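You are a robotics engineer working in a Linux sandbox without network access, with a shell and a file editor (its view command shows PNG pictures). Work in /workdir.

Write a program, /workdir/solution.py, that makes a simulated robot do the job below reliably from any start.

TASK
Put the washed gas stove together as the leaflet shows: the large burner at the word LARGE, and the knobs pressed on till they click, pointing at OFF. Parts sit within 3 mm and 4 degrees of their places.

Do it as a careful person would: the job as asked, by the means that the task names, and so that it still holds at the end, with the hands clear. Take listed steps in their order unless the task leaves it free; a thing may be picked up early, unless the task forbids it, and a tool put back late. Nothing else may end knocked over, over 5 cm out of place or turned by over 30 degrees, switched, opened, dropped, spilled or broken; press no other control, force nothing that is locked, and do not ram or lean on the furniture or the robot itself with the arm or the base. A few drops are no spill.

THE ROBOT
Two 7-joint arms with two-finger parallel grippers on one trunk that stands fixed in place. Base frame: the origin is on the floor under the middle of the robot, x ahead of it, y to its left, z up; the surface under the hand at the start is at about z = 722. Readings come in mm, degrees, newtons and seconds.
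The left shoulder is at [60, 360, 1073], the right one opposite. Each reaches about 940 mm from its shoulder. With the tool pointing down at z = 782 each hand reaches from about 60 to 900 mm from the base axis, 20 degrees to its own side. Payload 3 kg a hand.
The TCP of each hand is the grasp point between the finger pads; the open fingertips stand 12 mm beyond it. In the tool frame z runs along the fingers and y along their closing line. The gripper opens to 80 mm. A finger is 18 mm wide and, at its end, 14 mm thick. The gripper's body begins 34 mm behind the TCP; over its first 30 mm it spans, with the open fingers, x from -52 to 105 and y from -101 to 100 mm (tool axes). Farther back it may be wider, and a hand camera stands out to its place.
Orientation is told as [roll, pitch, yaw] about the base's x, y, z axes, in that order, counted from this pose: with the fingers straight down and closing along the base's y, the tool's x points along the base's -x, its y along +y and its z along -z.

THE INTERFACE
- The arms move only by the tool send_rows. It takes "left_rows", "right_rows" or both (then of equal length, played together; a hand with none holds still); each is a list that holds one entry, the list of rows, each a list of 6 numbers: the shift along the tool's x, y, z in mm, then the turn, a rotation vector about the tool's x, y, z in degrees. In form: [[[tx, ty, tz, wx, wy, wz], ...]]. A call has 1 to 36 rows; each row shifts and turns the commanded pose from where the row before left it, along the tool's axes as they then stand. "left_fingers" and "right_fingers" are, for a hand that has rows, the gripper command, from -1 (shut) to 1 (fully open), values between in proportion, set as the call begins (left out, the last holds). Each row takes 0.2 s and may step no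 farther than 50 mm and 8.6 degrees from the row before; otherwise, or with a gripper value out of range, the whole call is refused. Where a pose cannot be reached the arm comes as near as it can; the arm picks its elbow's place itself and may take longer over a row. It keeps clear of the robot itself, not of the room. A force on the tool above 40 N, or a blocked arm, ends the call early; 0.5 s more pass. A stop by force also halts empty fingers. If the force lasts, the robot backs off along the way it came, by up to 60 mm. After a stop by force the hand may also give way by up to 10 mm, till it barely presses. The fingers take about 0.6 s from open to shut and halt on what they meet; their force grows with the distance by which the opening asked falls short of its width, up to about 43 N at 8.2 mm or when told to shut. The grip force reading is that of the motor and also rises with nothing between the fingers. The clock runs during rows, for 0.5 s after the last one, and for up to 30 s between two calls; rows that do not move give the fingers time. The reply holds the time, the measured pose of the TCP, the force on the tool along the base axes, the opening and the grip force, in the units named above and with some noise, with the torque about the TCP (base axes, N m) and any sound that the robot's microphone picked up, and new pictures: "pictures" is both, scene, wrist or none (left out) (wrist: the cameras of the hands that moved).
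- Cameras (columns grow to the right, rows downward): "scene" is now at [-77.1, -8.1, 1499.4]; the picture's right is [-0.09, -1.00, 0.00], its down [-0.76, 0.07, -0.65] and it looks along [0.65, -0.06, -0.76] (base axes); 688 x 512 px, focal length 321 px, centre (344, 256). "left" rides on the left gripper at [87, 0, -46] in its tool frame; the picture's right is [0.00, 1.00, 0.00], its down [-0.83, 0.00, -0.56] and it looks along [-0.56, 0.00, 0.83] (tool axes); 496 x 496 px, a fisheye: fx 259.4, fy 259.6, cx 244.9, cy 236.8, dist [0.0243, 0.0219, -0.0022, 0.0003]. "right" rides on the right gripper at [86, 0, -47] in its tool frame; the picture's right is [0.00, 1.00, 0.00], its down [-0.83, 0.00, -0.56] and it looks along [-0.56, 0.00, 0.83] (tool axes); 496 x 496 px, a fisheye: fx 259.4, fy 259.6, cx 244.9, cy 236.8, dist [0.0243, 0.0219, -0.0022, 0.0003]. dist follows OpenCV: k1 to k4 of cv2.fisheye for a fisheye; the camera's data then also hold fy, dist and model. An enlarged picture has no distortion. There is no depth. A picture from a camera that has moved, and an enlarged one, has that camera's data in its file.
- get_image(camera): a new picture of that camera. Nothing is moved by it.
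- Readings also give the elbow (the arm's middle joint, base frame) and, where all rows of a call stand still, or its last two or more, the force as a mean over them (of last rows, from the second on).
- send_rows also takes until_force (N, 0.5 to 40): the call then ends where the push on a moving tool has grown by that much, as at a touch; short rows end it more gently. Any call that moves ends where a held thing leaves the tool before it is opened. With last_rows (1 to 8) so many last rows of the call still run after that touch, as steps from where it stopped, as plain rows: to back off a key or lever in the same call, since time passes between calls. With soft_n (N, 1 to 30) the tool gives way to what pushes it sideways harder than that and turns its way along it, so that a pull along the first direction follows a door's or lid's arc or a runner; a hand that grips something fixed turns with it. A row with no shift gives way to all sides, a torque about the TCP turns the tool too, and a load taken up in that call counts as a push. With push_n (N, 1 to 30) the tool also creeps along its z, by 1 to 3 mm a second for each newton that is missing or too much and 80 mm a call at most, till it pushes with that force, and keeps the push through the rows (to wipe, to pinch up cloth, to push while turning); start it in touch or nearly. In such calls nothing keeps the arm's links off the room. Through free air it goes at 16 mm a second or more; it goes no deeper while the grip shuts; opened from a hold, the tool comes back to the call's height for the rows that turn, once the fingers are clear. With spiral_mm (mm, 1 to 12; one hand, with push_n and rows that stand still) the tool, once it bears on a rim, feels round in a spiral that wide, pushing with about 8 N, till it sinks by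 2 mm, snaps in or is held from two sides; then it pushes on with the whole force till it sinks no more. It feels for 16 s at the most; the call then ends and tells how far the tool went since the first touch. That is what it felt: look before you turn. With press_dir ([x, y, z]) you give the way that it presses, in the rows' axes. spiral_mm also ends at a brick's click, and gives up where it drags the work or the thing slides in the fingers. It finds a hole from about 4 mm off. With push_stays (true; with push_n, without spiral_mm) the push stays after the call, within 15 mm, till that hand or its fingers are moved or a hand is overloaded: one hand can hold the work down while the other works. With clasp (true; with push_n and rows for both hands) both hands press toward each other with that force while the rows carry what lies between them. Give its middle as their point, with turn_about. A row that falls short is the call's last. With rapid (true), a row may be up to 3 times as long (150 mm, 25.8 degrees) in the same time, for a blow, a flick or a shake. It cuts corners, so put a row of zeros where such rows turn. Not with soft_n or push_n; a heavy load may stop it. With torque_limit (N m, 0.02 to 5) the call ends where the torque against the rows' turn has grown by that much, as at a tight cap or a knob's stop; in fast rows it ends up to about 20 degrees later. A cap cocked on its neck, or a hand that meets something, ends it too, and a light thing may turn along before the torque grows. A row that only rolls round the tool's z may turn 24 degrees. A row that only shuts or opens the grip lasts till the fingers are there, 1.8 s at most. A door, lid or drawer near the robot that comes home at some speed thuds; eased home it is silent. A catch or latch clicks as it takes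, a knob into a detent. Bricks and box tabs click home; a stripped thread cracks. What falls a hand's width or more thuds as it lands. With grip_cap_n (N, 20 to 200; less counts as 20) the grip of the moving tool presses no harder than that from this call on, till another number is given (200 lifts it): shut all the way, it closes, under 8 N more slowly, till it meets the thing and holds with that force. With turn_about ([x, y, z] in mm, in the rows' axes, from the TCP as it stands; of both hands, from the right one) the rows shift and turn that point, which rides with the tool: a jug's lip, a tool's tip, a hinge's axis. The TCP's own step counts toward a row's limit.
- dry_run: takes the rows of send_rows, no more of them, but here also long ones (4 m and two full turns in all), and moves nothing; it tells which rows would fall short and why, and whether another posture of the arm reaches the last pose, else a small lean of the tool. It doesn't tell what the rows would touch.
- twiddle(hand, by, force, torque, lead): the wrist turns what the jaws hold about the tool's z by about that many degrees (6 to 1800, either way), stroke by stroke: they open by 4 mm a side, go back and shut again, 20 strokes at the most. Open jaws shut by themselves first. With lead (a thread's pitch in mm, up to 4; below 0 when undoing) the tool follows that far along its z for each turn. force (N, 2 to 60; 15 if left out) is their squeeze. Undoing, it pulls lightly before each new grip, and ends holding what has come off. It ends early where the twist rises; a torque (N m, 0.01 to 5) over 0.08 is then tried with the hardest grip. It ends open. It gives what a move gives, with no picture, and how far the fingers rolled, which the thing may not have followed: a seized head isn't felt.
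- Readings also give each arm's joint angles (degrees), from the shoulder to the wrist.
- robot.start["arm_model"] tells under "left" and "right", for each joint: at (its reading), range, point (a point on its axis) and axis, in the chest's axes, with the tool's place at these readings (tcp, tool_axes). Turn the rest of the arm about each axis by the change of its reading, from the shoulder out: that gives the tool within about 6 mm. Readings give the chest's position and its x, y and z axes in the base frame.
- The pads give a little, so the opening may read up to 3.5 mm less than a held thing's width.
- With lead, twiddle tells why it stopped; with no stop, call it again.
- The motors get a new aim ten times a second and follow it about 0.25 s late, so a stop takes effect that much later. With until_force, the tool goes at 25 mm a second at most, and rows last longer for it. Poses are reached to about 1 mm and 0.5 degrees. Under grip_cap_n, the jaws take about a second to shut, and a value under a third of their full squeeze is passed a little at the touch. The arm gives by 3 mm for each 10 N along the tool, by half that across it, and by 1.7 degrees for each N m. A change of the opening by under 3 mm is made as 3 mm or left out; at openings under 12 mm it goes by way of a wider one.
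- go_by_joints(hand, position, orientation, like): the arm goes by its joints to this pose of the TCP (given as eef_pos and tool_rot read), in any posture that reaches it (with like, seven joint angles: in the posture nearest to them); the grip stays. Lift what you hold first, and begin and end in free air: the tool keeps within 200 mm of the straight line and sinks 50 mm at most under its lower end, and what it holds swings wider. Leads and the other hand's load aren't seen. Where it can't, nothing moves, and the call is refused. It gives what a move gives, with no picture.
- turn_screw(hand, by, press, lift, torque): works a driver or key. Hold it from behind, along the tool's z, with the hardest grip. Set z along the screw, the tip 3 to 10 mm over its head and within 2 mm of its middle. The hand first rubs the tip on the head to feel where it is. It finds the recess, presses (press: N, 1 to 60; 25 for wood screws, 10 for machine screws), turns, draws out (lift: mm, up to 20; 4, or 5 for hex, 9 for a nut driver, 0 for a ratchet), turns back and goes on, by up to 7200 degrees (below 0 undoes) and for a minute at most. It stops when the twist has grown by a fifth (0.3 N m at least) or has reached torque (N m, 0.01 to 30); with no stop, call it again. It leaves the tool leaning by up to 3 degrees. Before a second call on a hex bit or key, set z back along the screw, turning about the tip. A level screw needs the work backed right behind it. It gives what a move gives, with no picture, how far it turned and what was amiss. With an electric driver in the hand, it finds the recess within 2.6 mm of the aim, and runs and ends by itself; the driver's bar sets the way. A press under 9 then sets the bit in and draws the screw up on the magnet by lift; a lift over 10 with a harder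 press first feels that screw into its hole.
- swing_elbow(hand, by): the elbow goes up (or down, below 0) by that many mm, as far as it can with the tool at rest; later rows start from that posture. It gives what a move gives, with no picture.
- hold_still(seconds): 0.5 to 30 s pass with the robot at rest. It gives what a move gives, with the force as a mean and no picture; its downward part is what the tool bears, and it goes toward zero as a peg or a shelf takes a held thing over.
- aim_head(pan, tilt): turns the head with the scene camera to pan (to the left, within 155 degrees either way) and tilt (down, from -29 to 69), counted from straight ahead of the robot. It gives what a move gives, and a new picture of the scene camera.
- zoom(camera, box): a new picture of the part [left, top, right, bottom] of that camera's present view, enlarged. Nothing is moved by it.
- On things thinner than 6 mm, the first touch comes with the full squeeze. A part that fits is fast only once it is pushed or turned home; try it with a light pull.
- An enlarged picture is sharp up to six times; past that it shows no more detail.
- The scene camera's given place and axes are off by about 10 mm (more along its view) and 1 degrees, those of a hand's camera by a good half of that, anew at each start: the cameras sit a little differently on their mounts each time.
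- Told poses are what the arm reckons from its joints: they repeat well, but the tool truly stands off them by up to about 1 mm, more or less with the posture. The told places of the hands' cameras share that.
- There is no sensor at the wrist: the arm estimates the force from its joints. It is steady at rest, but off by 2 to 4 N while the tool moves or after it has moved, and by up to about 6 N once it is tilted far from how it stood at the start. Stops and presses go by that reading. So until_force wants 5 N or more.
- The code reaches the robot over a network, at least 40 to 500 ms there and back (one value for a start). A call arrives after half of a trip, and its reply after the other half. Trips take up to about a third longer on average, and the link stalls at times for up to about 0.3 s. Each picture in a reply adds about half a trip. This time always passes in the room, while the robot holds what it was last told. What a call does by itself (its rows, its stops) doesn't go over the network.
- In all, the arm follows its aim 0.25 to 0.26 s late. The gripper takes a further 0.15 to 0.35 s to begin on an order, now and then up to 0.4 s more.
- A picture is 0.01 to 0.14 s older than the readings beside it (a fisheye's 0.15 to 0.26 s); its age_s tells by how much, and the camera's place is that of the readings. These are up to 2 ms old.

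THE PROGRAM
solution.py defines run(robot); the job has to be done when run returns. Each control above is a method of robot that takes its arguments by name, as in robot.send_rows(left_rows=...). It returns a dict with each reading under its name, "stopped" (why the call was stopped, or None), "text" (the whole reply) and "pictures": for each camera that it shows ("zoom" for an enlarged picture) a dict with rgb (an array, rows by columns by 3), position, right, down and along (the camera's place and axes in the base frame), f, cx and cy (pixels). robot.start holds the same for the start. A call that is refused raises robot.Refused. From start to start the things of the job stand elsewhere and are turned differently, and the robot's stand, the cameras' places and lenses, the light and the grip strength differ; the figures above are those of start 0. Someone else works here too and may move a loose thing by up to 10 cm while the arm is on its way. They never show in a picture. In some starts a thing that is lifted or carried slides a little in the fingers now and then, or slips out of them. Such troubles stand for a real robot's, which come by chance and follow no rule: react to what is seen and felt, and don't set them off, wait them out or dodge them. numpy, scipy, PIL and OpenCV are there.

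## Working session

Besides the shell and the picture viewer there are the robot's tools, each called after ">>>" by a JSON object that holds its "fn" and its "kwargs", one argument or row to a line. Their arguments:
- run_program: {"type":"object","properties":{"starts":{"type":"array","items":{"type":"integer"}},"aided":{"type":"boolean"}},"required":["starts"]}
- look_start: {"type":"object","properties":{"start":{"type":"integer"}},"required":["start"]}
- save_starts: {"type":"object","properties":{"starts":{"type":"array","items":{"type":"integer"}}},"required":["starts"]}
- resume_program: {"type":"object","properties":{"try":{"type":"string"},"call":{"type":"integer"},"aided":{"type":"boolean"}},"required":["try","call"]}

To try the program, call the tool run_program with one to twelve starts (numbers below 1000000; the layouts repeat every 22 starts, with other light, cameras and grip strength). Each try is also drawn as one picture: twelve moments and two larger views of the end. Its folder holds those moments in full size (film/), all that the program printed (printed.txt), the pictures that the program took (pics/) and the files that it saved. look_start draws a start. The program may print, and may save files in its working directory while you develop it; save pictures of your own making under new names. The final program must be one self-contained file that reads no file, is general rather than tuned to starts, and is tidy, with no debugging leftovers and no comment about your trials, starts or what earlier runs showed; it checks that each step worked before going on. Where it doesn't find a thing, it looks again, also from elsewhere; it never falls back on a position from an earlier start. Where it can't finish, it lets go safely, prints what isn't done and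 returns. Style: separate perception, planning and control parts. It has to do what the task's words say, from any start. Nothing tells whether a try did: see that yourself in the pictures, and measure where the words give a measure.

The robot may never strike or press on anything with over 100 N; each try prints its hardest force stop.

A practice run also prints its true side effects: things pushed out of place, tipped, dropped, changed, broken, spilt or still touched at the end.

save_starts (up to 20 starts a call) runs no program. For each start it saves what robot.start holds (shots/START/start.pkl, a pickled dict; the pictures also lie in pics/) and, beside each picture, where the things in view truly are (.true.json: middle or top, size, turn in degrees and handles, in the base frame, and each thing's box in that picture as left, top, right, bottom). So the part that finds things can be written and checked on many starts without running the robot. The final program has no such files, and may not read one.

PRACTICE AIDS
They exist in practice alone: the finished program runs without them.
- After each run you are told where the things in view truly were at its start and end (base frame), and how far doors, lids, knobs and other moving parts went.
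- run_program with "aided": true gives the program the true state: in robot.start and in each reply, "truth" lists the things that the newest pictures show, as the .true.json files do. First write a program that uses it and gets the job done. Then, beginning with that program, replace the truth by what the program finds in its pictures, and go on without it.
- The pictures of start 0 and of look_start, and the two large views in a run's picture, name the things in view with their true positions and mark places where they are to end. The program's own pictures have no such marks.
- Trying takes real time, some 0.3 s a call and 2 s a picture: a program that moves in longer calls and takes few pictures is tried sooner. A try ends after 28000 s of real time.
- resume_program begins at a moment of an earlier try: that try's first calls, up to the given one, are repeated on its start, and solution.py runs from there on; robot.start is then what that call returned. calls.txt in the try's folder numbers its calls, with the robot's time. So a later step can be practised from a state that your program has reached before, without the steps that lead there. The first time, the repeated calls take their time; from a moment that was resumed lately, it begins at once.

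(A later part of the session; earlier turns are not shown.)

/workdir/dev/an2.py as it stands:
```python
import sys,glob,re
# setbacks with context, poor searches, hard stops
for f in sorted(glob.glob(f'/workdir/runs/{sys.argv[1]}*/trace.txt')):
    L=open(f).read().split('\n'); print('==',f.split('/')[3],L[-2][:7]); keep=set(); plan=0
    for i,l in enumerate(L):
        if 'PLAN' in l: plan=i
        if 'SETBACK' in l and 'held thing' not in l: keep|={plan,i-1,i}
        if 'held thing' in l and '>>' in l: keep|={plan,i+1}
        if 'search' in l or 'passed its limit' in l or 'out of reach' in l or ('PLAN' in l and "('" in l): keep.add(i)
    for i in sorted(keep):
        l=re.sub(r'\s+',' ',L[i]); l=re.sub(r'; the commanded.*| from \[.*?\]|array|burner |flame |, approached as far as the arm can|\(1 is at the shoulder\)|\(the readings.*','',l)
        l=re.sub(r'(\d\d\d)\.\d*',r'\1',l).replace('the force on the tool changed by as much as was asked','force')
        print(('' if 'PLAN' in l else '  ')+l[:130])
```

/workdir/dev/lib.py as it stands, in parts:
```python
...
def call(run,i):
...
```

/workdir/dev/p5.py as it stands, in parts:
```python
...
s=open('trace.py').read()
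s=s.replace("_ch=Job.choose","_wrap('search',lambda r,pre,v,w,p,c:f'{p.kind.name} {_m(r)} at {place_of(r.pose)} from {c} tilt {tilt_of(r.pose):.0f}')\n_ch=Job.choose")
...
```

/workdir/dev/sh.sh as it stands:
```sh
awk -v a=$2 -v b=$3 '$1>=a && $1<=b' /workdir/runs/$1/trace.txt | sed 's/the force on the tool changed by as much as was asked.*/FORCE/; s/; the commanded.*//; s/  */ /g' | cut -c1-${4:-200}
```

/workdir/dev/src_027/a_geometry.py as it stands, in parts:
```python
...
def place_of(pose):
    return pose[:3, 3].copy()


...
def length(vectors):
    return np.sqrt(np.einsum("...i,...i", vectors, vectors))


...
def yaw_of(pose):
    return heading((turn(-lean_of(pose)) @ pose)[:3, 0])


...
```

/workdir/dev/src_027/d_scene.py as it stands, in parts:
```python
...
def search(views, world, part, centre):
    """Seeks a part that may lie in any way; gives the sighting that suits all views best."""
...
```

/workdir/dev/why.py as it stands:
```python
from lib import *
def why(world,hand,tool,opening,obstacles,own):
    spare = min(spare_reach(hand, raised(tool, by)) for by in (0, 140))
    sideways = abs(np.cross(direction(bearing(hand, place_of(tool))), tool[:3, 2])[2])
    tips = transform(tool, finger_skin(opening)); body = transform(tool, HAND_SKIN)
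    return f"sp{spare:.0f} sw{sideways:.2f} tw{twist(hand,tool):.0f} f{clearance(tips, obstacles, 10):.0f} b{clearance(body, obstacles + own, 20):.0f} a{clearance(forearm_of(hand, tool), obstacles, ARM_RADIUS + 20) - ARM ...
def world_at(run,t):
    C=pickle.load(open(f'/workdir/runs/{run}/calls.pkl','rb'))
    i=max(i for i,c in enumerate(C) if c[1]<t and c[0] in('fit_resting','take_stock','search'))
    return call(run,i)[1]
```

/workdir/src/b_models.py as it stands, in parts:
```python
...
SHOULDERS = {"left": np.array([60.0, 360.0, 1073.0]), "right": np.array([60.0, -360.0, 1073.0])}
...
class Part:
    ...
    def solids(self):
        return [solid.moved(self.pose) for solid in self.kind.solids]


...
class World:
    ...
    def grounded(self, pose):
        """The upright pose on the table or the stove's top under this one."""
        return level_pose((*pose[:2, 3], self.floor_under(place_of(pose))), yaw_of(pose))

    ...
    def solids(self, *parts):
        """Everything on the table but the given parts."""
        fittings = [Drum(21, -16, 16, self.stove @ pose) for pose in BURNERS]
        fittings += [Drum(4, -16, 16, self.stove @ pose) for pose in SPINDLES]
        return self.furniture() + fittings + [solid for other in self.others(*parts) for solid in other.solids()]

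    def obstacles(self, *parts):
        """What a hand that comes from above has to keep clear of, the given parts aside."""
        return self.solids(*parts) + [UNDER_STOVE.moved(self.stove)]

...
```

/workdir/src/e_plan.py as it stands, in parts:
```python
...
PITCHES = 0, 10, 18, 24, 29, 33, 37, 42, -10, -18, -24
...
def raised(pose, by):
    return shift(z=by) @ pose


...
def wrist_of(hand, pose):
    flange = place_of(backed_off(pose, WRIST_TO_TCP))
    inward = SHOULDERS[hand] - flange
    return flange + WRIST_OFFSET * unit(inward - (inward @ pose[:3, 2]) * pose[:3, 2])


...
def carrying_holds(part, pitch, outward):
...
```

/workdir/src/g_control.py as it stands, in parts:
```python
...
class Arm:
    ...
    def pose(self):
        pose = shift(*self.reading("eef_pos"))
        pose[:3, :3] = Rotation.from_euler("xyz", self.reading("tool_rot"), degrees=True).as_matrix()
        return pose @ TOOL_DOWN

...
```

>>> {"fn": "run_program", "kwargs": {
  "starts": [117,118,119,120,121,122,123,124]
}}

```text
start 117: the program ran to its end; ended at 1062 s after 443 calls; force stops 0; side effects: none; picture: runs/030_start117/film.png
truly, at the start (base frame, mm): drip pan middle [423.0, 491.0, 720.0], turned -88.0 degrees; large burner base middle [826.0, 409.0, 729.0], turned -65.0 degrees; large flame ring middle [811.0, 83.0, 721.0], turned -81.0 degrees; large burner cap middle [526.0, 743.0, 721.0], turned 85.0 degrees; pan support middle [455.0, -270.0, 744.0], turned -99.0 degrees; drip pan middle [632.0, 543.0, 720.0], turned -89.0 degrees; small burner base middle [779.0, 260.0, 729.0], turned 99.0 degrees; small flame ring middle [838.0, -96.0, 721.0], turned -79.0 degrees; small burner cap middle [610.0, 688.0, 721.0], turned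 -19.0 degrees; pan support middle [682.0, -304.0, 744.0], turned -87.0 degrees; drip pan middle [867.0, 609.0, 720.0], turned -54.0 degrees; small burner base middle [803.0, 173.0, 729.0], turned -87.0 degrees; small flame ring middle [822.0, -201.0, 721.0], turned 0.0 degrees; small burner cap middle [398.0, 675.0, 721.0], turned 153.0 degrees; pan support middle [933.0, -326.0, 744.0], turned 81.0 degrees; stove knob middle [476.0, -458.0, 727.0], turned 13.0 degrees
truly, at the end (base frame, mm): drip pan middle [532.0, 307.0, 792.0], turned -101.0 degrees; large burner base middle [532.0, 307.0, 803.0], turned -77.0 degrees; large flame ring middle [532.0, 307.0, 823.0], turned -63.0 degrees; large burner cap middle [533.0, 306.0, 832.0], turned 42.0 degrees; pan support middle [624.0, 122.0, 819.0], turned -87.0 degrees; drip pan middle [624.0, 121.0, 792.0], turned -132.0 degrees; small burner base middle [548.0, -72.0, 803.0], turned 176.0 degrees; small flame ring middle [547.0, -72.0, 823.0], turned 134.0 degrees; small burner cap middle [547.0, -72.0, 832.0], turned -92.0 degrees; pan support middle [547.0, -73.0, 819.0], turned -88.0 degrees; drip pan middle [547.0, -72.0, 792.0], turned -112.0 degrees; small burner base middle [624.0, 120.0, 803.0], turned -131.0 degrees; small flame ring middle [624.0, 119.0, 823.0], turned 32.0 degrees; small burner cap middle [623.0, 119.0, 832.0], turned 80.0 degrees; pan support middle [533.0, 308.0, 819.0], turned 92.0 degrees; stove knob middle [450.0, 49.0, 801.0], turned -88.0 degrees
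Setback: the small burner base is no longer where it was seen.
The stove is put together.

start 118: the program ran to its end; ended at 854 s after 442 calls; force stops 2, the hardest at 51 N; side effects: none; picture: runs/030_start118/film.png
truly, at the start (base frame, mm): drip pan middle [370.0, 648.0, 728.0], turned -90.0 degrees; large burner base middle [753.0, 540.0, 738.0], turned -90.0 degrees; large flame ring middle [748.0, 179.0, 730.0], turned -67.0 degrees; large burner cap middle [313.0, 804.0, 730.0], turned -39.0 degrees; pan support middle [407.0, -102.0, 752.0], turned -89.0 degrees; drip pan middle [556.0, 657.0, 728.0], turned -86.0 degrees; small burner base middle [752.0, 404.0, 738.0], turned -63.0 degrees; small flame ring middle [754.0, 82.0, 730.0], turned 166.0 degrees; small burner cap middle [497.0, 801.0, 730.0], turned -121.0 degrees; pan support middle [614.0, -115.0, 752.0], turned -85.0 degrees; drip pan middle [863.0, 687.0, 728.0], turned 16.0 degrees; small burner base middle [755.0, 282.0, 738.0], turned 22.0 degrees; small flame ring middle [762.0, -30.0, 730.0], turned 86.0 degrees; small burner cap middle [681.0, 708.0, 730.0], turned -159.0 degrees; pan support middle [840.0, -193.0, 752.0], turned 40.0 degrees; stove knob middle [412.0, -305.0, 736.0], turned 54.0 degrees
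truly, at the end (base frame, mm): drip pan middle [479.0, 470.0, 800.0], turned -72.0 degrees; large burner base middle [478.0, 470.0, 812.0], turned -88.0 degrees; large flame ring middle [478.0, 470.0, 832.0], turned 55.0 degrees; large burner cap middle [478.0, 470.0, 841.0], turned -83.0 degrees; pan support middle [571.0, 283.0, 827.0], turned 2.0 degrees; drip pan middle [493.0, 90.0, 800.0], turned -115.0 degrees; small burner base middle [570.0, 283.0, 812.0], turned 29.0 degrees; small flame ring middle [569.0, 283.0, 832.0], turned -87.0 degrees; small burner cap middle [569.0, 284.0, 841.0], turned -179.0 degrees; pan support middle [480.0, 469.0, 827.0], turned 2.0 degrees; drip pan middle [570.0, 283.0, 800.0], turned 169.0 degrees; small burner base middle [492.0, 90.0, 812.0], turned 84.0 degrees; small flame ring middle [492.0, 91.0, 832.0], turned 58.0 degrees; small burner cap middle [492.0, 91.0, 841.0], turned 143.0 degrees; pan support middle [493.0, 90.0, 827.0], turned 92.0 degrees; stove knob middle [391.0, 341.0, 811.0], turned -88.0 degrees
The stove is put together.

start 119: the program ran to its end; ended at 2916 s after 946 calls; force stops 0; side effects: st support0 on the floor; picture: runs/030_start119/film.png
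truly, at the start (base frame, mm): drip pan middle [431.0, 334.0, 727.0], turned 168.0 degrees; large burner base middle [773.0, 116.0, 737.0], turned 99.0 degrees; large flame ring middle [800.0, -111.0, 729.0], turned -95.0 degrees; large burner cap middle [390.0, 541.0, 729.0], turned -69.0 degrees; pan support middle [442.0, -510.0, 751.0], turned -46.0 degrees; drip pan middle [609.0, 540.0, 727.0], turned 106.0 degrees; small burner base middle [855.0, 253.0, 737.0], turned -65.0 degrees; small flame ring middle [787.0, -207.0, 729.0], turned 42.0 degrees; small burner cap middle [711.0, 232.0, 729.0], turned 20.0 degrees; pan support middle [736.0, -436.0, 751.0], turned -177.0 degrees; drip pan middle [744.0, 370.0, 727.0], turned -78.0 degrees; small burner base middle [796.0, -10.0, 737.0], turned -12.0 degrees; small flame ring middle [889.0, -291.0, 729.0], turned -106.0 degrees; small burner cap middle [302.0, 515.0, 729.0], turned 36.0 degrees; pan support middle [913.0, -455.0, 751.0], turned 104.0 degrees; stove knob middle [492.0, -653.0, 735.0], turned 80.0 degrees
truly, at the end (base frame, mm): drip pan middle [595.0, -64.0, 799.0], turned 132.0 degrees; large burner base middle [480.0, 110.0, 811.0], turned 49.0 degrees; large flame ring middle [481.0, 110.0, 831.0], turned -146.0 degrees; large burner cap middle [481.0, 110.0, 840.0], turned -154.0 degrees; pan support middle [-308.0, -196.0, 31.0], turned 35.0 degrees; drip pan middle [480.0, 110.0, 799.0], turned 55.0 degrees; small burner base middle [595.0, -63.0, 811.0], turned -70.0 degrees; small flame ring middle [543.0, -266.0, 831.0], turned -54.0 degrees; small burner cap middle [595.0, -62.0, 840.0], turned 75.0 degrees; pan support middle [544.0, -265.0, 826.0], turned -170.0 degrees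; drip pan middle [543.0, -264.0, 799.0], turned -156.0 degrees; small burner base middle [543.0, -265.0, 811.0], turned -32.0 degrees; small flame ring middle [595.0, -62.0, 831.0], turned -82.0 degrees; small burner cap middle [543.0, -266.0, 840.0], turned 135.0 degrees; pan support middle [594.0, -64.0, 826.0], turned 10.0 degrees; stove knob middle [492.0, -653.0, 735.0], turned 80.0 degrees
Setback: the left arm was stopped (stopped in row 4 (left hand): the held thing left the tool; the commanded pose is now the measured one).
Setback: the left arm was stopped (stopped in row 5 (left hand): the held thing left the tool; the commanded pose is now the measured one).
Setback: the right arm was stopped (stopped in row 6 (right hand): the held thing left the tool; the commanded pose is now the measured one).
Setback: no pan support is in sight and within reach.
Setback: no pan support is in sight and within reach.
Setback: no pan support is in sight and within reach.
Setback: no knob is in sight and within reach.
Setback: no knob is in sight and within reach.
Setback: no knob is in sight and within reach.
Not done: the pan support at the left burner, the knob at the left spindle, the knob at the right spindle.

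start 120: the program ran to its end; ended at 992 s after 457 calls; force stops 0; side effects: none; picture: runs/030_start120/film.png
truly, at the start (base frame, mm): drip pan middle [401.0, 516.0, 734.0], turned -96.0 degrees; large burner base middle [600.0, 444.0, 743.0], turned 94.0 degrees; large flame ring middle [717.0, 50.0, 735.0], turned -108.0 degrees; large burner cap middle [391.0, 720.0, 735.0], turned 179.0 degrees; pan support middle [368.0, -276.0, 758.0], turned 173.0 degrees; drip pan middle [649.0, 696.0, 734.0], turned -9.0 degrees; small burner base middle [758.0, 282.0, 743.0], turned 81.0 degrees; small flame ring middle [705.0, -120.0, 735.0], turned 21.0 degrees; small burner cap middle [568.0, 547.0, 735.0], turned -85.0 degrees; pan support middle [545.0, -289.0, 758.0], turned -76.0 degrees; drip pan middle [814.0, 479.0, 734.0], turned -63.0 degrees; small burner base middle [742.0, 137.0, 743.0], turned -96.0 degrees; small flame ring middle [824.0, -199.0, 735.0], turned 87.0 degrees; small burner cap middle [478.0, 643.0, 735.0], turned -1.0 degrees; pan support middle [785.0, -350.0, 758.0], turned -63.0 degrees; stove knob middle [335.0, -386.0, 741.0], turned 95.0 degrees
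truly, at the end (base frame, mm): drip pan middle [553.0, 109.0, 806.0], turned -143.0 degrees; large burner base middle [475.0, 303.0, 817.0], turned 17.0 degrees; large flame ring middle [476.0, 303.0, 837.0], turned -6.0 degrees; large burner cap middle [476.0, 303.0, 846.0], turned 128.0 degrees; pan support middle [477.0, 302.0, 833.0], turned -92.0 degrees; drip pan middle [459.0, -77.0, 806.0], turned -89.0 degrees; small burner base middle [552.0, 109.0, 817.0], turned 64.0 degrees; small flame ring middle [460.0, -75.0, 837.0], turned -56.0 degrees; small burner cap middle [552.0, 109.0, 846.0], turned -135.0 degrees; pan support middle [459.0, -76.0, 833.0], turned -92.0 degrees; drip pan middle [477.0, 303.0, 806.0], turned -81.0 degrees; small burner base middle [460.0, -76.0, 817.0], turned -160.0 degrees; small flame ring middle [552.0, 109.0, 837.0], turned 130.0 degrees; small burner cap middle [461.0, -75.0, 846.0], turned -78.0 degrees; pan support middle [552.0, 109.0, 833.0], turned -2.0 degrees; stove knob middle [379.0, 182.0, 815.0], turned -92.0 degrees
Setback: the left arm was stopped (stopped in row 4 (left hand): the held thing left the tool; the commanded pose is now the measured one).
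The stove is put together.

start 121: the program ran to its end; ended at 1042 s after 547 calls; force stops 0; side effects: none; picture: runs/030_start121/film.png
truly, at the start (base frame, mm): drip pan middle [429.0, 592.0, 726.0], turned 0.0 degrees; large burner base middle [851.0, 468.0, 735.0], turned 119.0 degrees; large flame ring middle [750.0, 115.0, 727.0], turned -166.0 degrees; large burner cap middle [489.0, 812.0, 727.0], turned -87.0 degrees; pan support middle [345.0, -190.0, 750.0], turned -81.0 degrees; drip pan middle [616.0, 548.0, 726.0], turned -96.0 degrees; small burner base middle [764.0, 359.0, 735.0], turned 139.0 degrees; small flame ring middle [761.0, 24.0, 727.0], turned -87.0 degrees; small burner cap middle [661.0, 686.0, 727.0], turned -47.0 degrees; pan support middle [543.0, -207.0, 750.0], turned -87.0 degrees; drip pan middle [818.0, 652.0, 726.0], turned -105.0 degrees; small burner base middle [787.0, 227.0, 735.0], turned -74.0 degrees; small flame ring middle [691.0, -88.0, 727.0], turned -12.0 degrees; small burner cap middle [734.0, 510.0, 727.0], turned -11.0 degrees; pan support middle [808.0, -260.0, 750.0], turned -51.0 degrees; stove knob middle [270.0, -445.0, 733.0], turned -92.0 degrees
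truly, at the end (base frame, mm): drip pan middle [563.0, 176.0, 798.0], turned -21.0 degrees; large burner base middle [501.0, 374.0, 809.0], turned 113.0 degrees; large flame ring middle [501.0, 374.0, 829.0], turned -52.0 degrees; large burner cap middle [501.0, 373.0, 838.0], turned -124.0 degrees; pan support middle [502.0, 375.0, 825.0], turned -7.0 degrees; drip pan middle [458.0, -3.0, 798.0], turned -118.0 degrees; small burner base middle [564.0, 177.0, 809.0], turned -123.0 degrees; small flame ring middle [564.0, 177.0, 829.0], turned -124.0 degrees; small burner cap middle [564.0, 177.0, 838.0], turned -99.0 degrees; pan support middle [459.0, -4.0, 825.0], turned -97.0 degrees; drip pan middle [501.0, 375.0, 798.0], turned -127.0 degrees; small burner base middle [457.0, -3.0, 809.0], turned -125.0 degrees; small flame ring middle [457.0, -3.0, 829.0], turned -95.0 degrees; small burner cap middle [456.0, -4.0, 838.0], turned -92.0 degrees; pan support middle [563.0, 176.0, 825.0], turned -7.0 degrees; stove knob middle [255.0, -387.0, 733.0], turned -87.0 degrees
Setback: the knob is no longer where it was seen.
Setback: no knob is in sight and within reach.
Setback: no knob is in sight and within reach.
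Setback: no knob is in sight and within reach.
Not done: the knob at the middle spindle.

start 122: the program ran to its end; ended at 859 s after 421 calls; force stops 0; side effects: none; picture: runs/030_start122/film.png
truly, at the start (base frame, mm): drip pan middle [330.0, 298.0, 719.0], turned -71.0 degrees; large burner base middle [704.0, 233.0, 728.0], turned 33.0 degrees; large flame ring middle [739.0, -156.0, 720.0], turned -78.0 degrees; large burner cap middle [328.0, 524.0, 720.0], turned -135.0 degrees; pan support middle [422.0, -449.0, 743.0], turned -80.0 degrees; drip pan middle [534.0, 340.0, 719.0], turned -94.0 degrees; small burner base middle [728.0, 112.0, 728.0], turned -117.0 degrees; small flame ring middle [774.0, -267.0, 720.0], turned -97.0 degrees; small burner cap middle [358.0, 439.0, 720.0], turned -94.0 degrees; pan support middle [657.0, -479.0, 743.0], turned -91.0 degrees; drip pan middle [836.0, 364.0, 719.0], turned -170.0 degrees; small burner base middle [733.0, -20.0, 728.0], turned -70.0 degrees; small flame ring middle [921.0, -288.0, 720.0], turned 167.0 degrees; small burner cap middle [478.0, 521.0, 720.0], turned -14.0 degrees; pan support middle [837.0, -446.0, 743.0], turned 105.0 degrees; stove knob middle [528.0, -668.0, 726.0], turned -78.0 degrees
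truly, at the end (base frame, mm): drip pan middle [452.0, 118.0, 791.0], turned -108.0 degrees; large burner base middle [451.0, 117.0, 802.0], turned -19.0 degrees; large flame ring middle [451.0, 117.0, 822.0], turned -175.0 degrees; large burner cap middle [451.0, 117.0, 831.0], turned 158.0 degrees; pan support middle [504.0, -259.0, 818.0], turned -82.0 degrees; drip pan middle [561.0, -59.0, 791.0], turned -131.0 degrees; small burner base middle [503.0, -259.0, 802.0], turned -80.0 degrees; small flame ring middle [562.0, -59.0, 822.0], turned -179.0 degrees; small burner cap middle [562.0, -60.0, 831.0], turned -146.0 degrees; pan support middle [452.0, 118.0, 818.0], turned -82.0 degrees; drip pan middle [504.0, -259.0, 791.0], turned 139.0 degrees; small burner base middle [562.0, -59.0, 802.0], turned -152.0 degrees; small flame ring middle [503.0, -260.0, 822.0], turned -154.0 degrees; small burner cap middle [503.0, -260.0, 831.0], turned -96.0 degrees; pan support middle [561.0, -59.0, 818.0], turned 98.0 degrees; stove knob middle [395.0, -147.0, 800.0], turned -82.0 degrees
The stove is put together.

start 123: the program ran to its end; ended at 797 s after 430 calls; force stops 0; side effects: none; picture: runs/030_start123/film.png
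truly, at the start (base frame, mm): drip pan middle [383.0, 394.0, 733.0], turned 26.0 degrees; large burner base middle [772.0, 236.0, 742.0], turned -92.0 degrees; large flame ring middle [793.0, -54.0, 734.0], turned -90.0 degrees; large burner cap middle [606.0, 614.0, 734.0], turned -152.0 degrees; pan support middle [383.0, -394.0, 757.0], turned 107.0 degrees; drip pan middle [601.0, 406.0, 733.0], turned -85.0 degrees; small burner base middle [762.0, 127.0, 742.0], turned 179.0 degrees; small flame ring middle [754.0, -223.0, 734.0], turned 159.0 degrees; small burner cap middle [366.0, 578.0, 734.0], turned 148.0 degrees; pan support middle [622.0, -404.0, 757.0], turned 49.0 degrees; drip pan middle [794.0, 442.0, 733.0], turned 176.0 degrees; small burner base middle [780.0, 37.0, 742.0], turned 79.0 degrees; small flame ring middle [891.0, -285.0, 734.0], turned -12.0 degrees; small burner cap middle [480.0, 555.0, 734.0], turned -81.0 degrees; pan support middle [839.0, -466.0, 757.0], turned 27.0 degrees; stove knob middle [480.0, -529.0, 740.0], turned 4.0 degrees
truly, at the end (base frame, mm): drip pan middle [593.0, 2.0, 805.0], turned -18.0 degrees; large burner base middle [509.0, 192.0, 816.0], turned -18.0 degrees; large flame ring middle [508.0, 192.0, 836.0], turned -75.0 degrees; large burner cap middle [508.0, 192.0, 845.0], turned 163.0 degrees; pan support middle [509.0, -188.0, 832.0], turned 90.0 degrees; drip pan middle [508.0, 192.0, 805.0], turned -115.0 degrees; small burner base middle [593.0, 1.0, 816.0], turned -91.0 degrees; small flame ring middle [509.0, -188.0, 836.0], turned 54.0 degrees; small burner cap middle [509.0, -188.0, 845.0], turned 53.0 degrees; pan support middle [595.0, 3.0, 832.0], turned 90.0 degrees; drip pan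 middle [508.0, -188.0, 805.0], turned 116.0 degrees; small burner base middle [509.0, -188.0, 816.0], turned 125.0 degrees; small flame ring middle [593.0, 1.0, 836.0], turned 4.0 degrees; small burner cap middle [593.0, 2.0, 845.0], turned -140.0 degrees; pan support middle [508.0, 193.0, 832.0], turned 90.0 degrees; stove knob middle [416.0, -64.0, 814.0], turned -90.0 degrees
The stove is put together.

start 124: the program ran to its end; ended at 1180 s after 537 calls; force stops 0; side effects: none; picture: runs/030_start124/film.png
truly, at the start (base frame, mm): drip pan middle [504.0, 321.0, 724.0], turned -89.0 degrees; large burner base middle [839.0, 83.0, 734.0], turned -100.0 degrees; large flame ring middle [771.0, -172.0, 726.0], turned -76.0 degrees; large burner cap middle [508.0, 530.0, 726.0], turned 122.0 degrees; pan support middle [364.0, -428.0, 748.0], turned -94.0 degrees; drip pan middle [711.0, 282.0, 724.0], turned -101.0 degrees; small burner base middle [896.0, 196.0, 734.0], turned 63.0 degrees; small flame ring middle [771.0, -299.0, 726.0], turned -99.0 degrees; small burner cap middle [641.0, 463.0, 726.0], turned 90.0 degrees; pan support middle [522.0, -480.0, 748.0], turned -98.0 degrees; drip pan middle [918.0, 341.0, 724.0], turned 90.0 degrees; small burner base middle [819.0, -39.0, 734.0], turned 176.0 degrees; small flame ring middle [656.0, -447.0, 726.0], turned -87.0 degrees; small burner cap middle [804.0, 439.0, 726.0], turned 79.0 degrees; pan support middle [751.0, -626.0, 748.0], turned 161.0 degrees; stove knob middle [330.0, -675.0, 732.0], turned -171.0 degrees
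truly, at the end (base frame, mm): drip pan middle [488.0, -263.0, 796.0], turned -129.0 degrees; large burner base middle [556.0, 111.0, 808.0], turned -111.0 degrees; large flame ring middle [556.0, 111.0, 828.0], turned -131.0 degrees; large burner cap middle [556.0, 111.0, 837.0], turned -40.0 degrees; pan support middle [555.0, 111.0, 823.0], turned -10.0 degrees; drip pan middle [604.0, -92.0, 796.0], turned -122.0 degrees; small burner base middle [605.0, -91.0, 808.0], turned 37.0 degrees; small flame ring middle [486.0, -263.0, 828.0], turned -80.0 degrees; small burner cap middle [486.0, -263.0, 837.0], turned 34.0 degrees; pan support middle [487.0, -263.0, 823.0], turned -100.0 degrees; drip pan middle [555.0, 111.0, 796.0], turned 64.0 degrees; small burner base middle [487.0, -263.0, 808.0], turned 166.0 degrees; small flame ring middle [605.0, -91.0, 828.0], turned -98.0 degrees; small burner cap middle [605.0, -91.0, 837.0], turned -17.0 degrees; pan support middle [604.0, -91.0, 823.0], turned 170.0 degrees; stove knob middle [419.0, -123.0, 806.0], turned -100.0 degrees
Setback: the left arm was stopped (stopped in row 13 (left hand): the held thing left the tool; the commanded pose is now the measured one).
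Setback: the left arm was stopped (stopped in row 13 (left hand): the held thing left the tool; the commanded pose is now the measured one).
The stove is put together.
```

```bash
cd /workdir/dev; python an2.py 030_start118; bash sh.sh 030_start118 600 860 210 | grep -v "fit_resting\|take_stock" | head -40; python an2.py 030_start119 | head -16; python an2.py 030_start121 | head
```

```text
== 030_start118  853.9 
   750 >> stopped in row 8 (left hand): the force on the tool passed its limit at 41 N 
   752 >> stopped in row 9 (left hand): the force on the tool passed its limit at 51 N 
 618.3 #73 fit_held 0.91+0.71 [ 0.1 -0.5 -0.5][-0.1 0.1 -0.1]
 618.3 #74 fit_guide 1.00+0.85 [ 1. -0.1 -0. ]
 623.4 felt True [-0.1 -0.7 0.4] [-1.2 1.4 -1.9]
 626.4 PLAN left knob [ 412.5 -304.6 721. ] pitch 0 cost 4 left spindle
 646.1 PLAN right knob [ 612.8 -357.9 721. ] pitch 0 cost 7 right spindle
 652.6 PLAN right knob [ 609.7 -358.1 721. ] pitch 0 cost 7 right spindle
 666.1 routes 2 [array([ 81., -641., 78.]), array([-122., -279., 78.]), array([-122., -65., 78.]), array([-102., -65., 78.])]
 674.0 #80 fit_held 0.97+0.73 [-0.5 -0.2 -0.8][ 0. 0.1 -0.1]
 674.0 #81 fit_guide 0.90+0.66 [-1.2 -0.1 -0. ]
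 679.1 >> stopped in row 10 (right hand): FORCE
 679.1 at [394.3, 211.5, 834.5] [0.1, 0.1, 2.1] F [0.3, -0.3, -0.5] o 11.6 [ 89. 44. -33. 100. 32. 46. 39.]
 679.1 felt False [ 0.4 -0.1 10.8] [ 0.3 -0.3 -0.5]
 684.0 >> the right tool went since the first touch: [-0.4, -0.9, 0.2]
 684.0 >> stopped in row 10 (right hand): it sank and bears again, or is held from two sides
 684.0 at [393.5, 210.9, 824.4] [0.7, -0.6, 2.0] F [0.7, 1.0, 1.2] o 11.6 [ 89. 44. -32. 100. 32. 44. 39.]
 686.6 at [393.8, 211.4, 824.0] [0.9, -0.7, 2.0] F [-0.4, -1.0, 14.0] o 11.6 [ 89. 44. -32. 100. 32. 44. 38.]
 687.8 at [393.7, 210.9, 824.3] [1.0, -0.7, 2.0] F [0.5, 0.4, 5.9] o 11.6 [ 89. 44. -32. 101. 32. 44. 38.]
 691.6 >> heard: snap
 691.6 at [393.6, 211.5, 822.9] [1.1, -0.7, 2.0] F [-3.0, -4.5, 22.0] o 11.6 [ 88. 44. -32. 100. 32. 43. 38.]
 692.8 at [393.6, 211.5, 822.9] [1.0, -0.7, 2.0] F [0.7, 0.4, 8.1] o 11.6 [ 88. 44. -32. 100. 32. 43. 39.]
 715.0 UNWIND right 61.3 [-70. -25. 0. 144. 0. 61. -70.] None
 715.0 PLAN left knob [ 412.7 -304.3 721. ] pitch 0 cost 10 left spindle
 733.2 routes 2 [array([-115., -579., 78.]), array([-122., -279., 78.]), array([-122., 65., 78.]), array([-102., 65., 78.])]
 745.9 #85 fit_held 0.97+0.68 [ 0.3 -0.3 0. ][ 0. -0. 0.1]
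 745.9 #86 fit_guide 0.97+0.67 [ 0.9 -0.3 0.1]
 750.4 >> stopped in row 8 (left hand): the force on the tool passed its limit at 41 N (the readings are from after the stop)
 750.4 at [391.8, 341.5, 836.9] [-0.3, 0.1, 2.3] F [-0.5, 2.0, 0.0] o 11.3 [ 74. -10. -80. 166. -33. 18. 28.]
 750.4 felt False [-0.1 0.1 12.3] [-0.5 2. 0. ]
 752.7 >> the left tool went since the first touch: [-0.3, 0.4, -11.9]
 752.7 >> heard: snap
 752.7 >> stopped in row 9 (left hand): the force on the tool passed its limit at 51 N (the readings are from after the stop)
 752.7 at [391.5, 341.6, 824.5] [-0.4, 0.5, 2.3] F [-10.1, 2.2, 8.8] o 11.3 [ 92. -6. -95. 167. -24. 14. 22.]
 753.9 >> heard: pop
 753.9 at [391.7, 341.7, 826.4] [-0.6, 0.7, 2.3] F [-4.9, 0.5, 0.2] o 11.3 [ 88. -7. -92. 167. -24. 15. 22.]
 762.2 UNWIND left 38.3 [ 3. -40. 0. 155. 0. 65. 5.] None
 767.2 PLAN right knob [ 575.4 -238.3 721. ] pitch 0 cost 11 middle spindle
 780.5 routes 2 [array([ 52., -521., 78.]), array([-122., -279., 78.]), array([-122., 0., 78.]), array([-102., 0., 78.])]
 790.0 #90 fit_held 0.97+0.70 [-0.5 -0.2 -0.8][-0.3 -0.5 0.1]
 790.0 #91 fit_guide 0.95+0.74 [-0.9 -0.1 0. ]
 794.9 >> stopped in row 9 (right hand): FORCE
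== 030_start119 2915.8 
 212 PLAN left drip pan [744 368 720] pitch 0 cost 23 right burner
   230 at [743, 369, 833] [-0.2, 0.1, -44.0] F [0.0, -0.2, -2.0] o 0.0 [ -4. 41. 4. 95. -4. 45. -43.]
   278 #15 search drip pan 0.71+0.66 at [743 368 720] tilt 0
 578 PLAN left large cap [390 540 720] pitch 0 cost 10 left burner
   595 at [388, 541, 867] [-0.2, 0.2, -16.5] F [0.1, 0.8, -1.4] o 28.1 [ 9. -5. -40. 160 -9. 24. -39.]
   641 #56 search large cap 1.00+0.90 at [388 540 719] tilt 0
 799 PLAN right pan support [ 441 -510 720] pitch 0 cost 2 middle burner
   817 at [392, -508, 928] [-0.1, -0.2, -1.4] F [-0.4, -1.2, -1.3] o 0.0 [ 17. -23. -46. 161 -27. 39. -4.]
   852 #83 search pan support 0.15+-0.00 at [ 608 -572 815] tilt 88
   949 #86 search pan support 0.27+-0.04 at [585 226 862] tilt 153
  1001 #87 search pan support 0.18+0.16 at [683 729 719] tilt 0
  1055 #88 search pan support 0.45+0.22 at [ 542 -257 801 ] tilt 0
  1105 #89 search pan support 0.00+0.00 at [787 -31.5 720] tilt 0
  1157 #90 search pan support 0.00+0.00 at [ 590 -551 720] tilt 0
  1209 #91 search pan support 0.19+0.14 at [ 900 -791 719] tilt 0
== 030_start121 1041.5 
 775 PLAN right knob [ 270 -444 718] pitch 24 cost 71 middle spindle
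   790 #88 fit_resting knob 0.11+0.01 [-3.5 0.1 -0. ][-0.3 0.3 -0.1]
   790 SETBACK the knob is no longer where it was seen
   852 #97 search knob 0.94+0.85 at [ 255 -386 718] tilt 0
   868 >> left hand would fall short: row 4, 5, 6, 7, 8 (row 4: the arm would meet the other arm; short by 47.0 mm and 7.0 degrees; 
   868 SETBACK no knob is in sight and within reach
   920 #106 search knob 0.97+0.84 at [ 255 -387 718] tilt 0
   936 >> left hand would fall short: row 1, 2, 3, 4, 5, 6, 7, 8 (row 1: the arm would meet the robot's body; short by 864 mm and 8.
   936 SETBACK no knob is in sight and within reach
```

View /workdir/runs/030_start119/film.png

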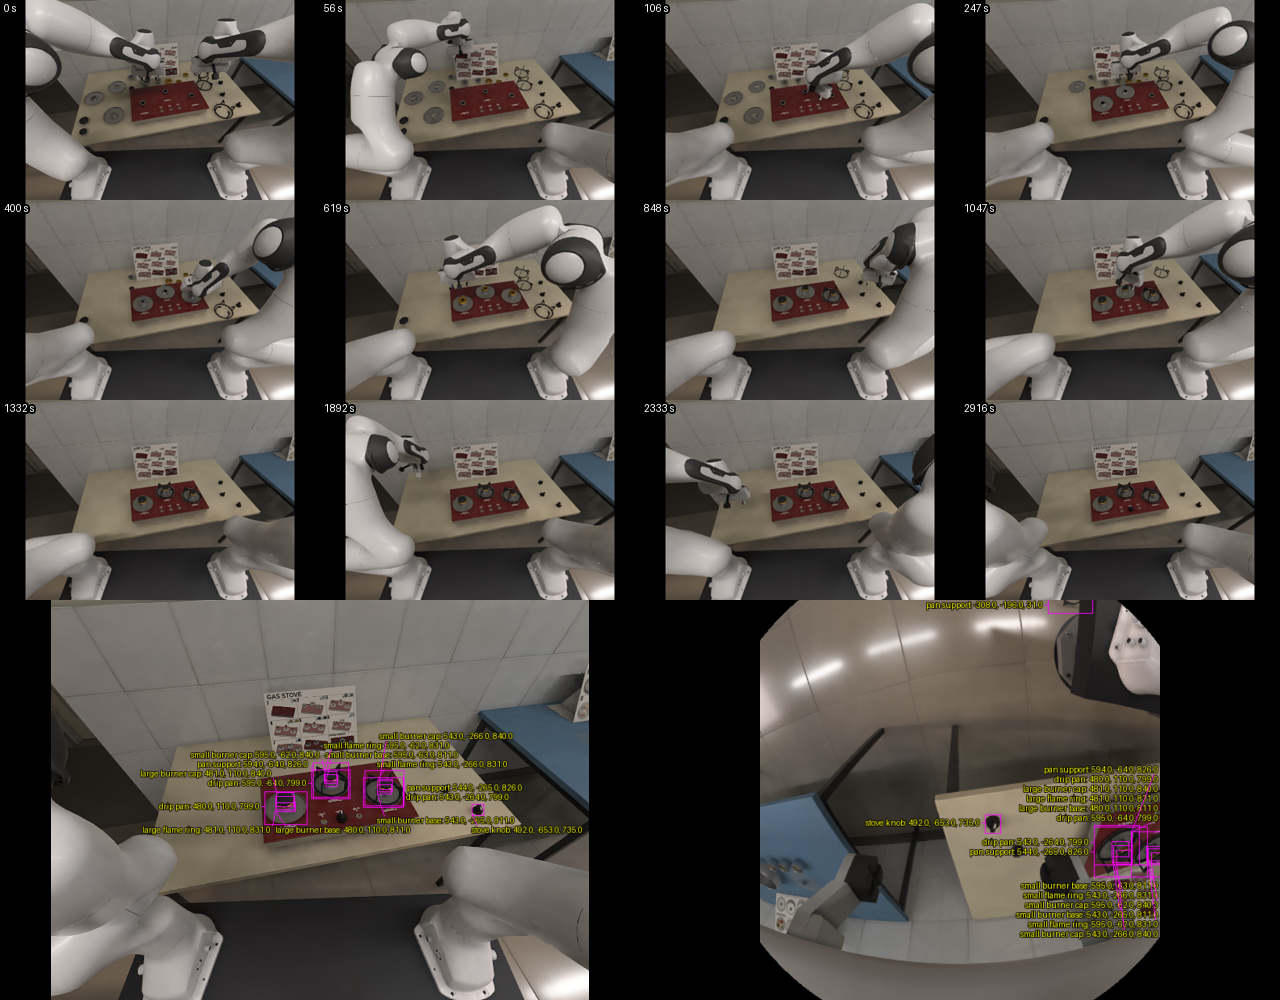

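```bash
cd /workdir/dev && grep -h -A1 "passed its limit" ../runs/0[12]*/trace.txt ../runs/030*/trace.txt | grep " at \[" | sed 's/  */ /g' | cut -c1-150; grep -c "heard: pop" ../runs/*/trace.txt | grep -v ":0"; grep -h "heard" ../runs/*/trace.txt | sed 's/.*heard: //' | tr ',' '\n' | sed 's/^ //' | sort | uniq -c
echo; grep -h -A1 "heard: snap" ../runs/028*/trace.txt ../runs/030*/trace.txt | grep " at \[" | sed 's/  */ /g; s/\] \[.*F/] F/' | awk -F'[][]' '{split($6,j," "); if (j[4]>140) print}' | cut -c1-130
cat > q2.py <<'E'
from why import *
V,W,p,c=call('030_start121',97); s=search(V,W,p,c); p.pose=W.grounded(s.pose); p.lost=False; print(place_of(p.pose),yaw_of(p.pose))
for pitch in PITCHES:
    for h in carrying_holds(p,pitch,0):
        t=p.pose@h; print(pitch,why(W,'right',t,30,W.obstacles(p),p.solids()),[round(length(wrist_of('right',raised(t,b))-SHOULDERS['right'])) for b in (0,140)],end=' | ')
    print()
E
python q2.py
```

```text
 627.9 at [358.1, -140.6, 829.2] [0.0, -0.6, 2.0] F [-3.1, -0.8, 1.8] o 11.4
 769.7 at [420.1, 42.0, 826.0] [0.1, 0.1, -6.7] F [0.2, -2.4, 2.7] o 11.0
 642.1 at [366.4, 415.9, 828.1] [-0.2, -0.3, 0.2] F [1.6, 0.0, -0.7] o 11.2 [ 60. -12. -83. 169. -43. 16. 19.]
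 654.0 at [365.1, 416.0, 815.7] [-0.3, 0.4, 0.4] F [1.3, -1.0, 1.9] o 11.3 [ 77. -5. -96. 170. -28. 11. 9.]
 667.5 at [381.9, -86.9, 827.0] [-0.2, 0.0, -0.9] F [1.4, -0.6, 1.2] o 11.2 [-66. -27. 116. 148. 53. 31. 4.]
 668.6 at [381.9, -87.1, 826.8] [-0.2, -0.1, -0.9] F [0.6, -0.3, -0.1] o 11.2 [-66. -27. 116. 148. 53. 31. 4.]
 793.4 at [566.2, 26.4, 835.4] [0.4, -39.8, -15.2] F [0.1, 3.4, -0.1] o 71.9 [ -1. 33. 32. 121. -119. 24. 119.]
1215.9 at [487.5, -119.3, 937.3] [45.4, -70.3, 33.5] F [5.8, 0.7, -2.8] o 5.0 [ 27. 8. -17. 146. 103. 71. -140.]
1520.1 at [454.5, -115.5, 965.7] [99.3, -15.1, -2.1] F [3.2, 0.6, 0.0] o 29.4 [-38. 22. 42. 145. 90. 84. -87.]
1522.9 at [453.1, -163.4, 966.1] [99.6, -15.7, -1.5] F [3.9, 0.3, 3.3] o 47.4 [-42. 21. 38. 145. 83. 89. -86.]
2025.7 at [409.4, 82.4, 831.1] [-0.4, -12.5, 6.2] F [-2.2, -0.3, -0.3] o 11.0 [ 33. 25. 18. 127. -41. 25. 79.]
1932.5 at [371.2, -18.7, 829.1] [-0.2, 0.9, -179.0] F [2.2, 0.6, -0.4] o 11.0 [ -6. 22. 48. 143. -38. 27. -106.]
2423.5 at [547.8, -96.4, 974.4] [148.1, -58.9, -61.5] F [-1.9, -1.9, -2.1] o 55.2 [ -14. 34. 21. 130. 104. 101. -146.]
 750.4 at [391.8, 341.5, 836.9] [-0.3, 0.1, 2.3] F [-0.5, 2.0, 0.0] o 11.3 [ 74. -10. -80. 166. -33. 18. 28.]
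 752.7 at [391.5, 341.6, 824.5] [-0.4, 0.5, 2.3] F [-10.1, 2.2, 8.8] o 11.3 [ 92. -6. -95. 167. -24. 14. 22.]
../runs/026_start16/trace.txt:1
../runs/026_start21/trace.txt:1
../runs/030_start118/trace.txt:1
      3 pop
    168 snap
     40 thud

 650.3 at [406.6, -108.7, 820.2] F [-5.0, -2.6, 13.5] o 11.2 [-12. 16. 42. 149. -32. 21. 57.]
 754.9 at [404.8, -43.6, 820.7] F [-8.4, -3.2, 21.9] o 11.1 [ 59. 16. -14. 143. 12. 22. 32.]
1115.8 at [441.2, -148.5, 812.9] F [-4.9, -4.0, 21.4] o 11.5 [ 21. 14. 7. 149. -6. 18. 24.]
1171.7 at [452.4, -212.5, 813.8] F [-8.4, -6.6, 30.4] o 11.1 [ 17. 12. 4. 152. -2. 17. 12.]
1215.3 at [431.8, -84.2, 812.4] F [0.6, -3.6, 12.5] o 11.5 [ 18. 17. 16. 144. -14. 20. -142.]
1079.7 at [405.7, -123.5, 822.6] F [0.6, -3.5, 19.5] o 11.5 [ 82. 14. -41. 152. 26. 18. -157.]
1142.2 at [413.2, -59.0, 822.8] F [-3.7, -0.7, 21.4] o 11.5 [ 31. 15. 8. 144. -5. 20. -129.]
 664.4 at [414.5, -54.1, 816.0] F [-6.1, -4.4, 21.5] o 11.2 [ 18. 18. 20. 143. -17. 21. 66.]
 849.3 at [443.9, 72.2, 816.6] F [-9.5, 4.8, 22.4] o 11.2 [ 32. 18. 4. 141. -4. 21. 27.]
 766.2 at [382.5, -87.5, 830.8] F [-5.3, -8.4, 31.2] o 11.3 [ 18. 9. 20. 152. -10. 19. 48.]
 807.2 at [382.7, -22.7, 832.4] F [0.3, -5.5, 13.3] o 11.3 [ 34. 14. 11. 144. -9. 22. -126.]
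 685.6 at [411.3, -54.5, 824.4] F [-9.3, -8.0, 29.4] o 11.0 [ 22. 15. 17. 144. -12. 22. 51.]
 698.3 at [395.6, -52.7, 833.2] F [0.9, -2.6, 21.1] o 10.8 [ 78. 15. -33. 146. 19. 22. -142.]
 780.6 at [386.9, -116.9, 823.9] F [2.0, -4.8, 20.4] o 11.5 [ 92. 14. -48. 154. 30. 18. -155.]
2700.7 at [419.3, -92.6, 825.0] F [-5.8, -1.3, 21.7] o 11.2 [ 30. 15. 6. 141. 5. 34. 22.]
 723.4 at [394.8, -147.4, 814.9] F [-3.9, -4.7, 23.2] o 11.3 [104. 24. -61. 152. 54. 26. -14.]
 772.8 at [377.9, -18.4, 815.0] F [-3.7, -6.7, 21.5] o 11.3 [ 54. 16. -6. 143. 6. 21. 35.]
 815.1 at [388.1, -82.4, 823.3] F [-4.8, -7.5, 22.3] o 11.1 [ 40. 11. 0. 149. 2. 21. 30.]
 693.1 at [415.5, -63.6, 828.8] F [-9.9, -7.5, 22.5] o 11.0 [ 42. 14. -2. 144. 1. 22. 39.]
1074.1 at [420.0, -123.6, 819.5] F [-4.9, -1.0, 22.2] o 11.2 [119. 59. -76. 143. 80. 57. -7.]
1131.5 at [431.1, -59.7, 820.2] F [-9.0, -6.0, 27.6] o 11.2 [ 38. 17. 1. 142. -0. 22. 50.]
[ 255.25 -386.87  718.63] 3.4730652344020054
0 sp-inf sw0.00 tw-34 f10 b20 a20 [161, 111] | 0 sp-inf sw0.00 tw146 f10 b20 a20 [161, 111] | 
10 sp-inf sw0.03 tw-34 f10 b20 a20 [180, 150] | 10 sp-inf sw0.03 tw146 f10 b20 a20 [154, 75] | 
18 sp-inf sw0.06 tw-34 f10 b20 a20 [202, 181] | 18 sp-inf sw0.06 tw146 f10 b20 a20 [160, 52] | 
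24 sp-inf sw0.08 tw-34 f10 b20 a20 [222, 204] | 24 sp-inf sw0.08 tw146 f10 b20 a20 [169, 44] | 
29 sp-inf sw0.10 tw-34 f10 b20 a20 [240, 223] | 29 sp-inf sw0.10 tw146 f10 b20 a20 [175, 46] | 
33 sp464 sw0.11 tw-34 f10 b20 a20 [255, 238] | 33 sp-inf sw0.11 tw146 f10 b20 a20 [175, 53] | 
37 sp449 sw0.12 tw-34 f10 b20 a20 [271, 252] | 37 sp-inf sw0.12 tw146 f10 b20 a20 [170, 62] | 
42 sp429 sw0.13 tw-34 f10 b20 a20 [290, 270] | 42 sp-inf sw0.13 tw146 f10 b20 a20 [162, 73] | 
-10 sp-inf sw0.03 tw-34 f10 b20 a20 [154, 75] | -10 sp-inf sw0.03 tw146 f10 b20 a20 [180, 150] | 
-18 sp-inf sw0.06 tw-34 f10 b20 a20 [160, 52] | -18 sp-inf sw0.06 tw146 f10 b20 a20 [202, 181] | 
-24 sp-inf sw0.08 tw-34 f10 b20 a20 [169, 44] | -24 sp-inf sw0.08 tw146 f10 b20 a20 [222, 204] | 
```

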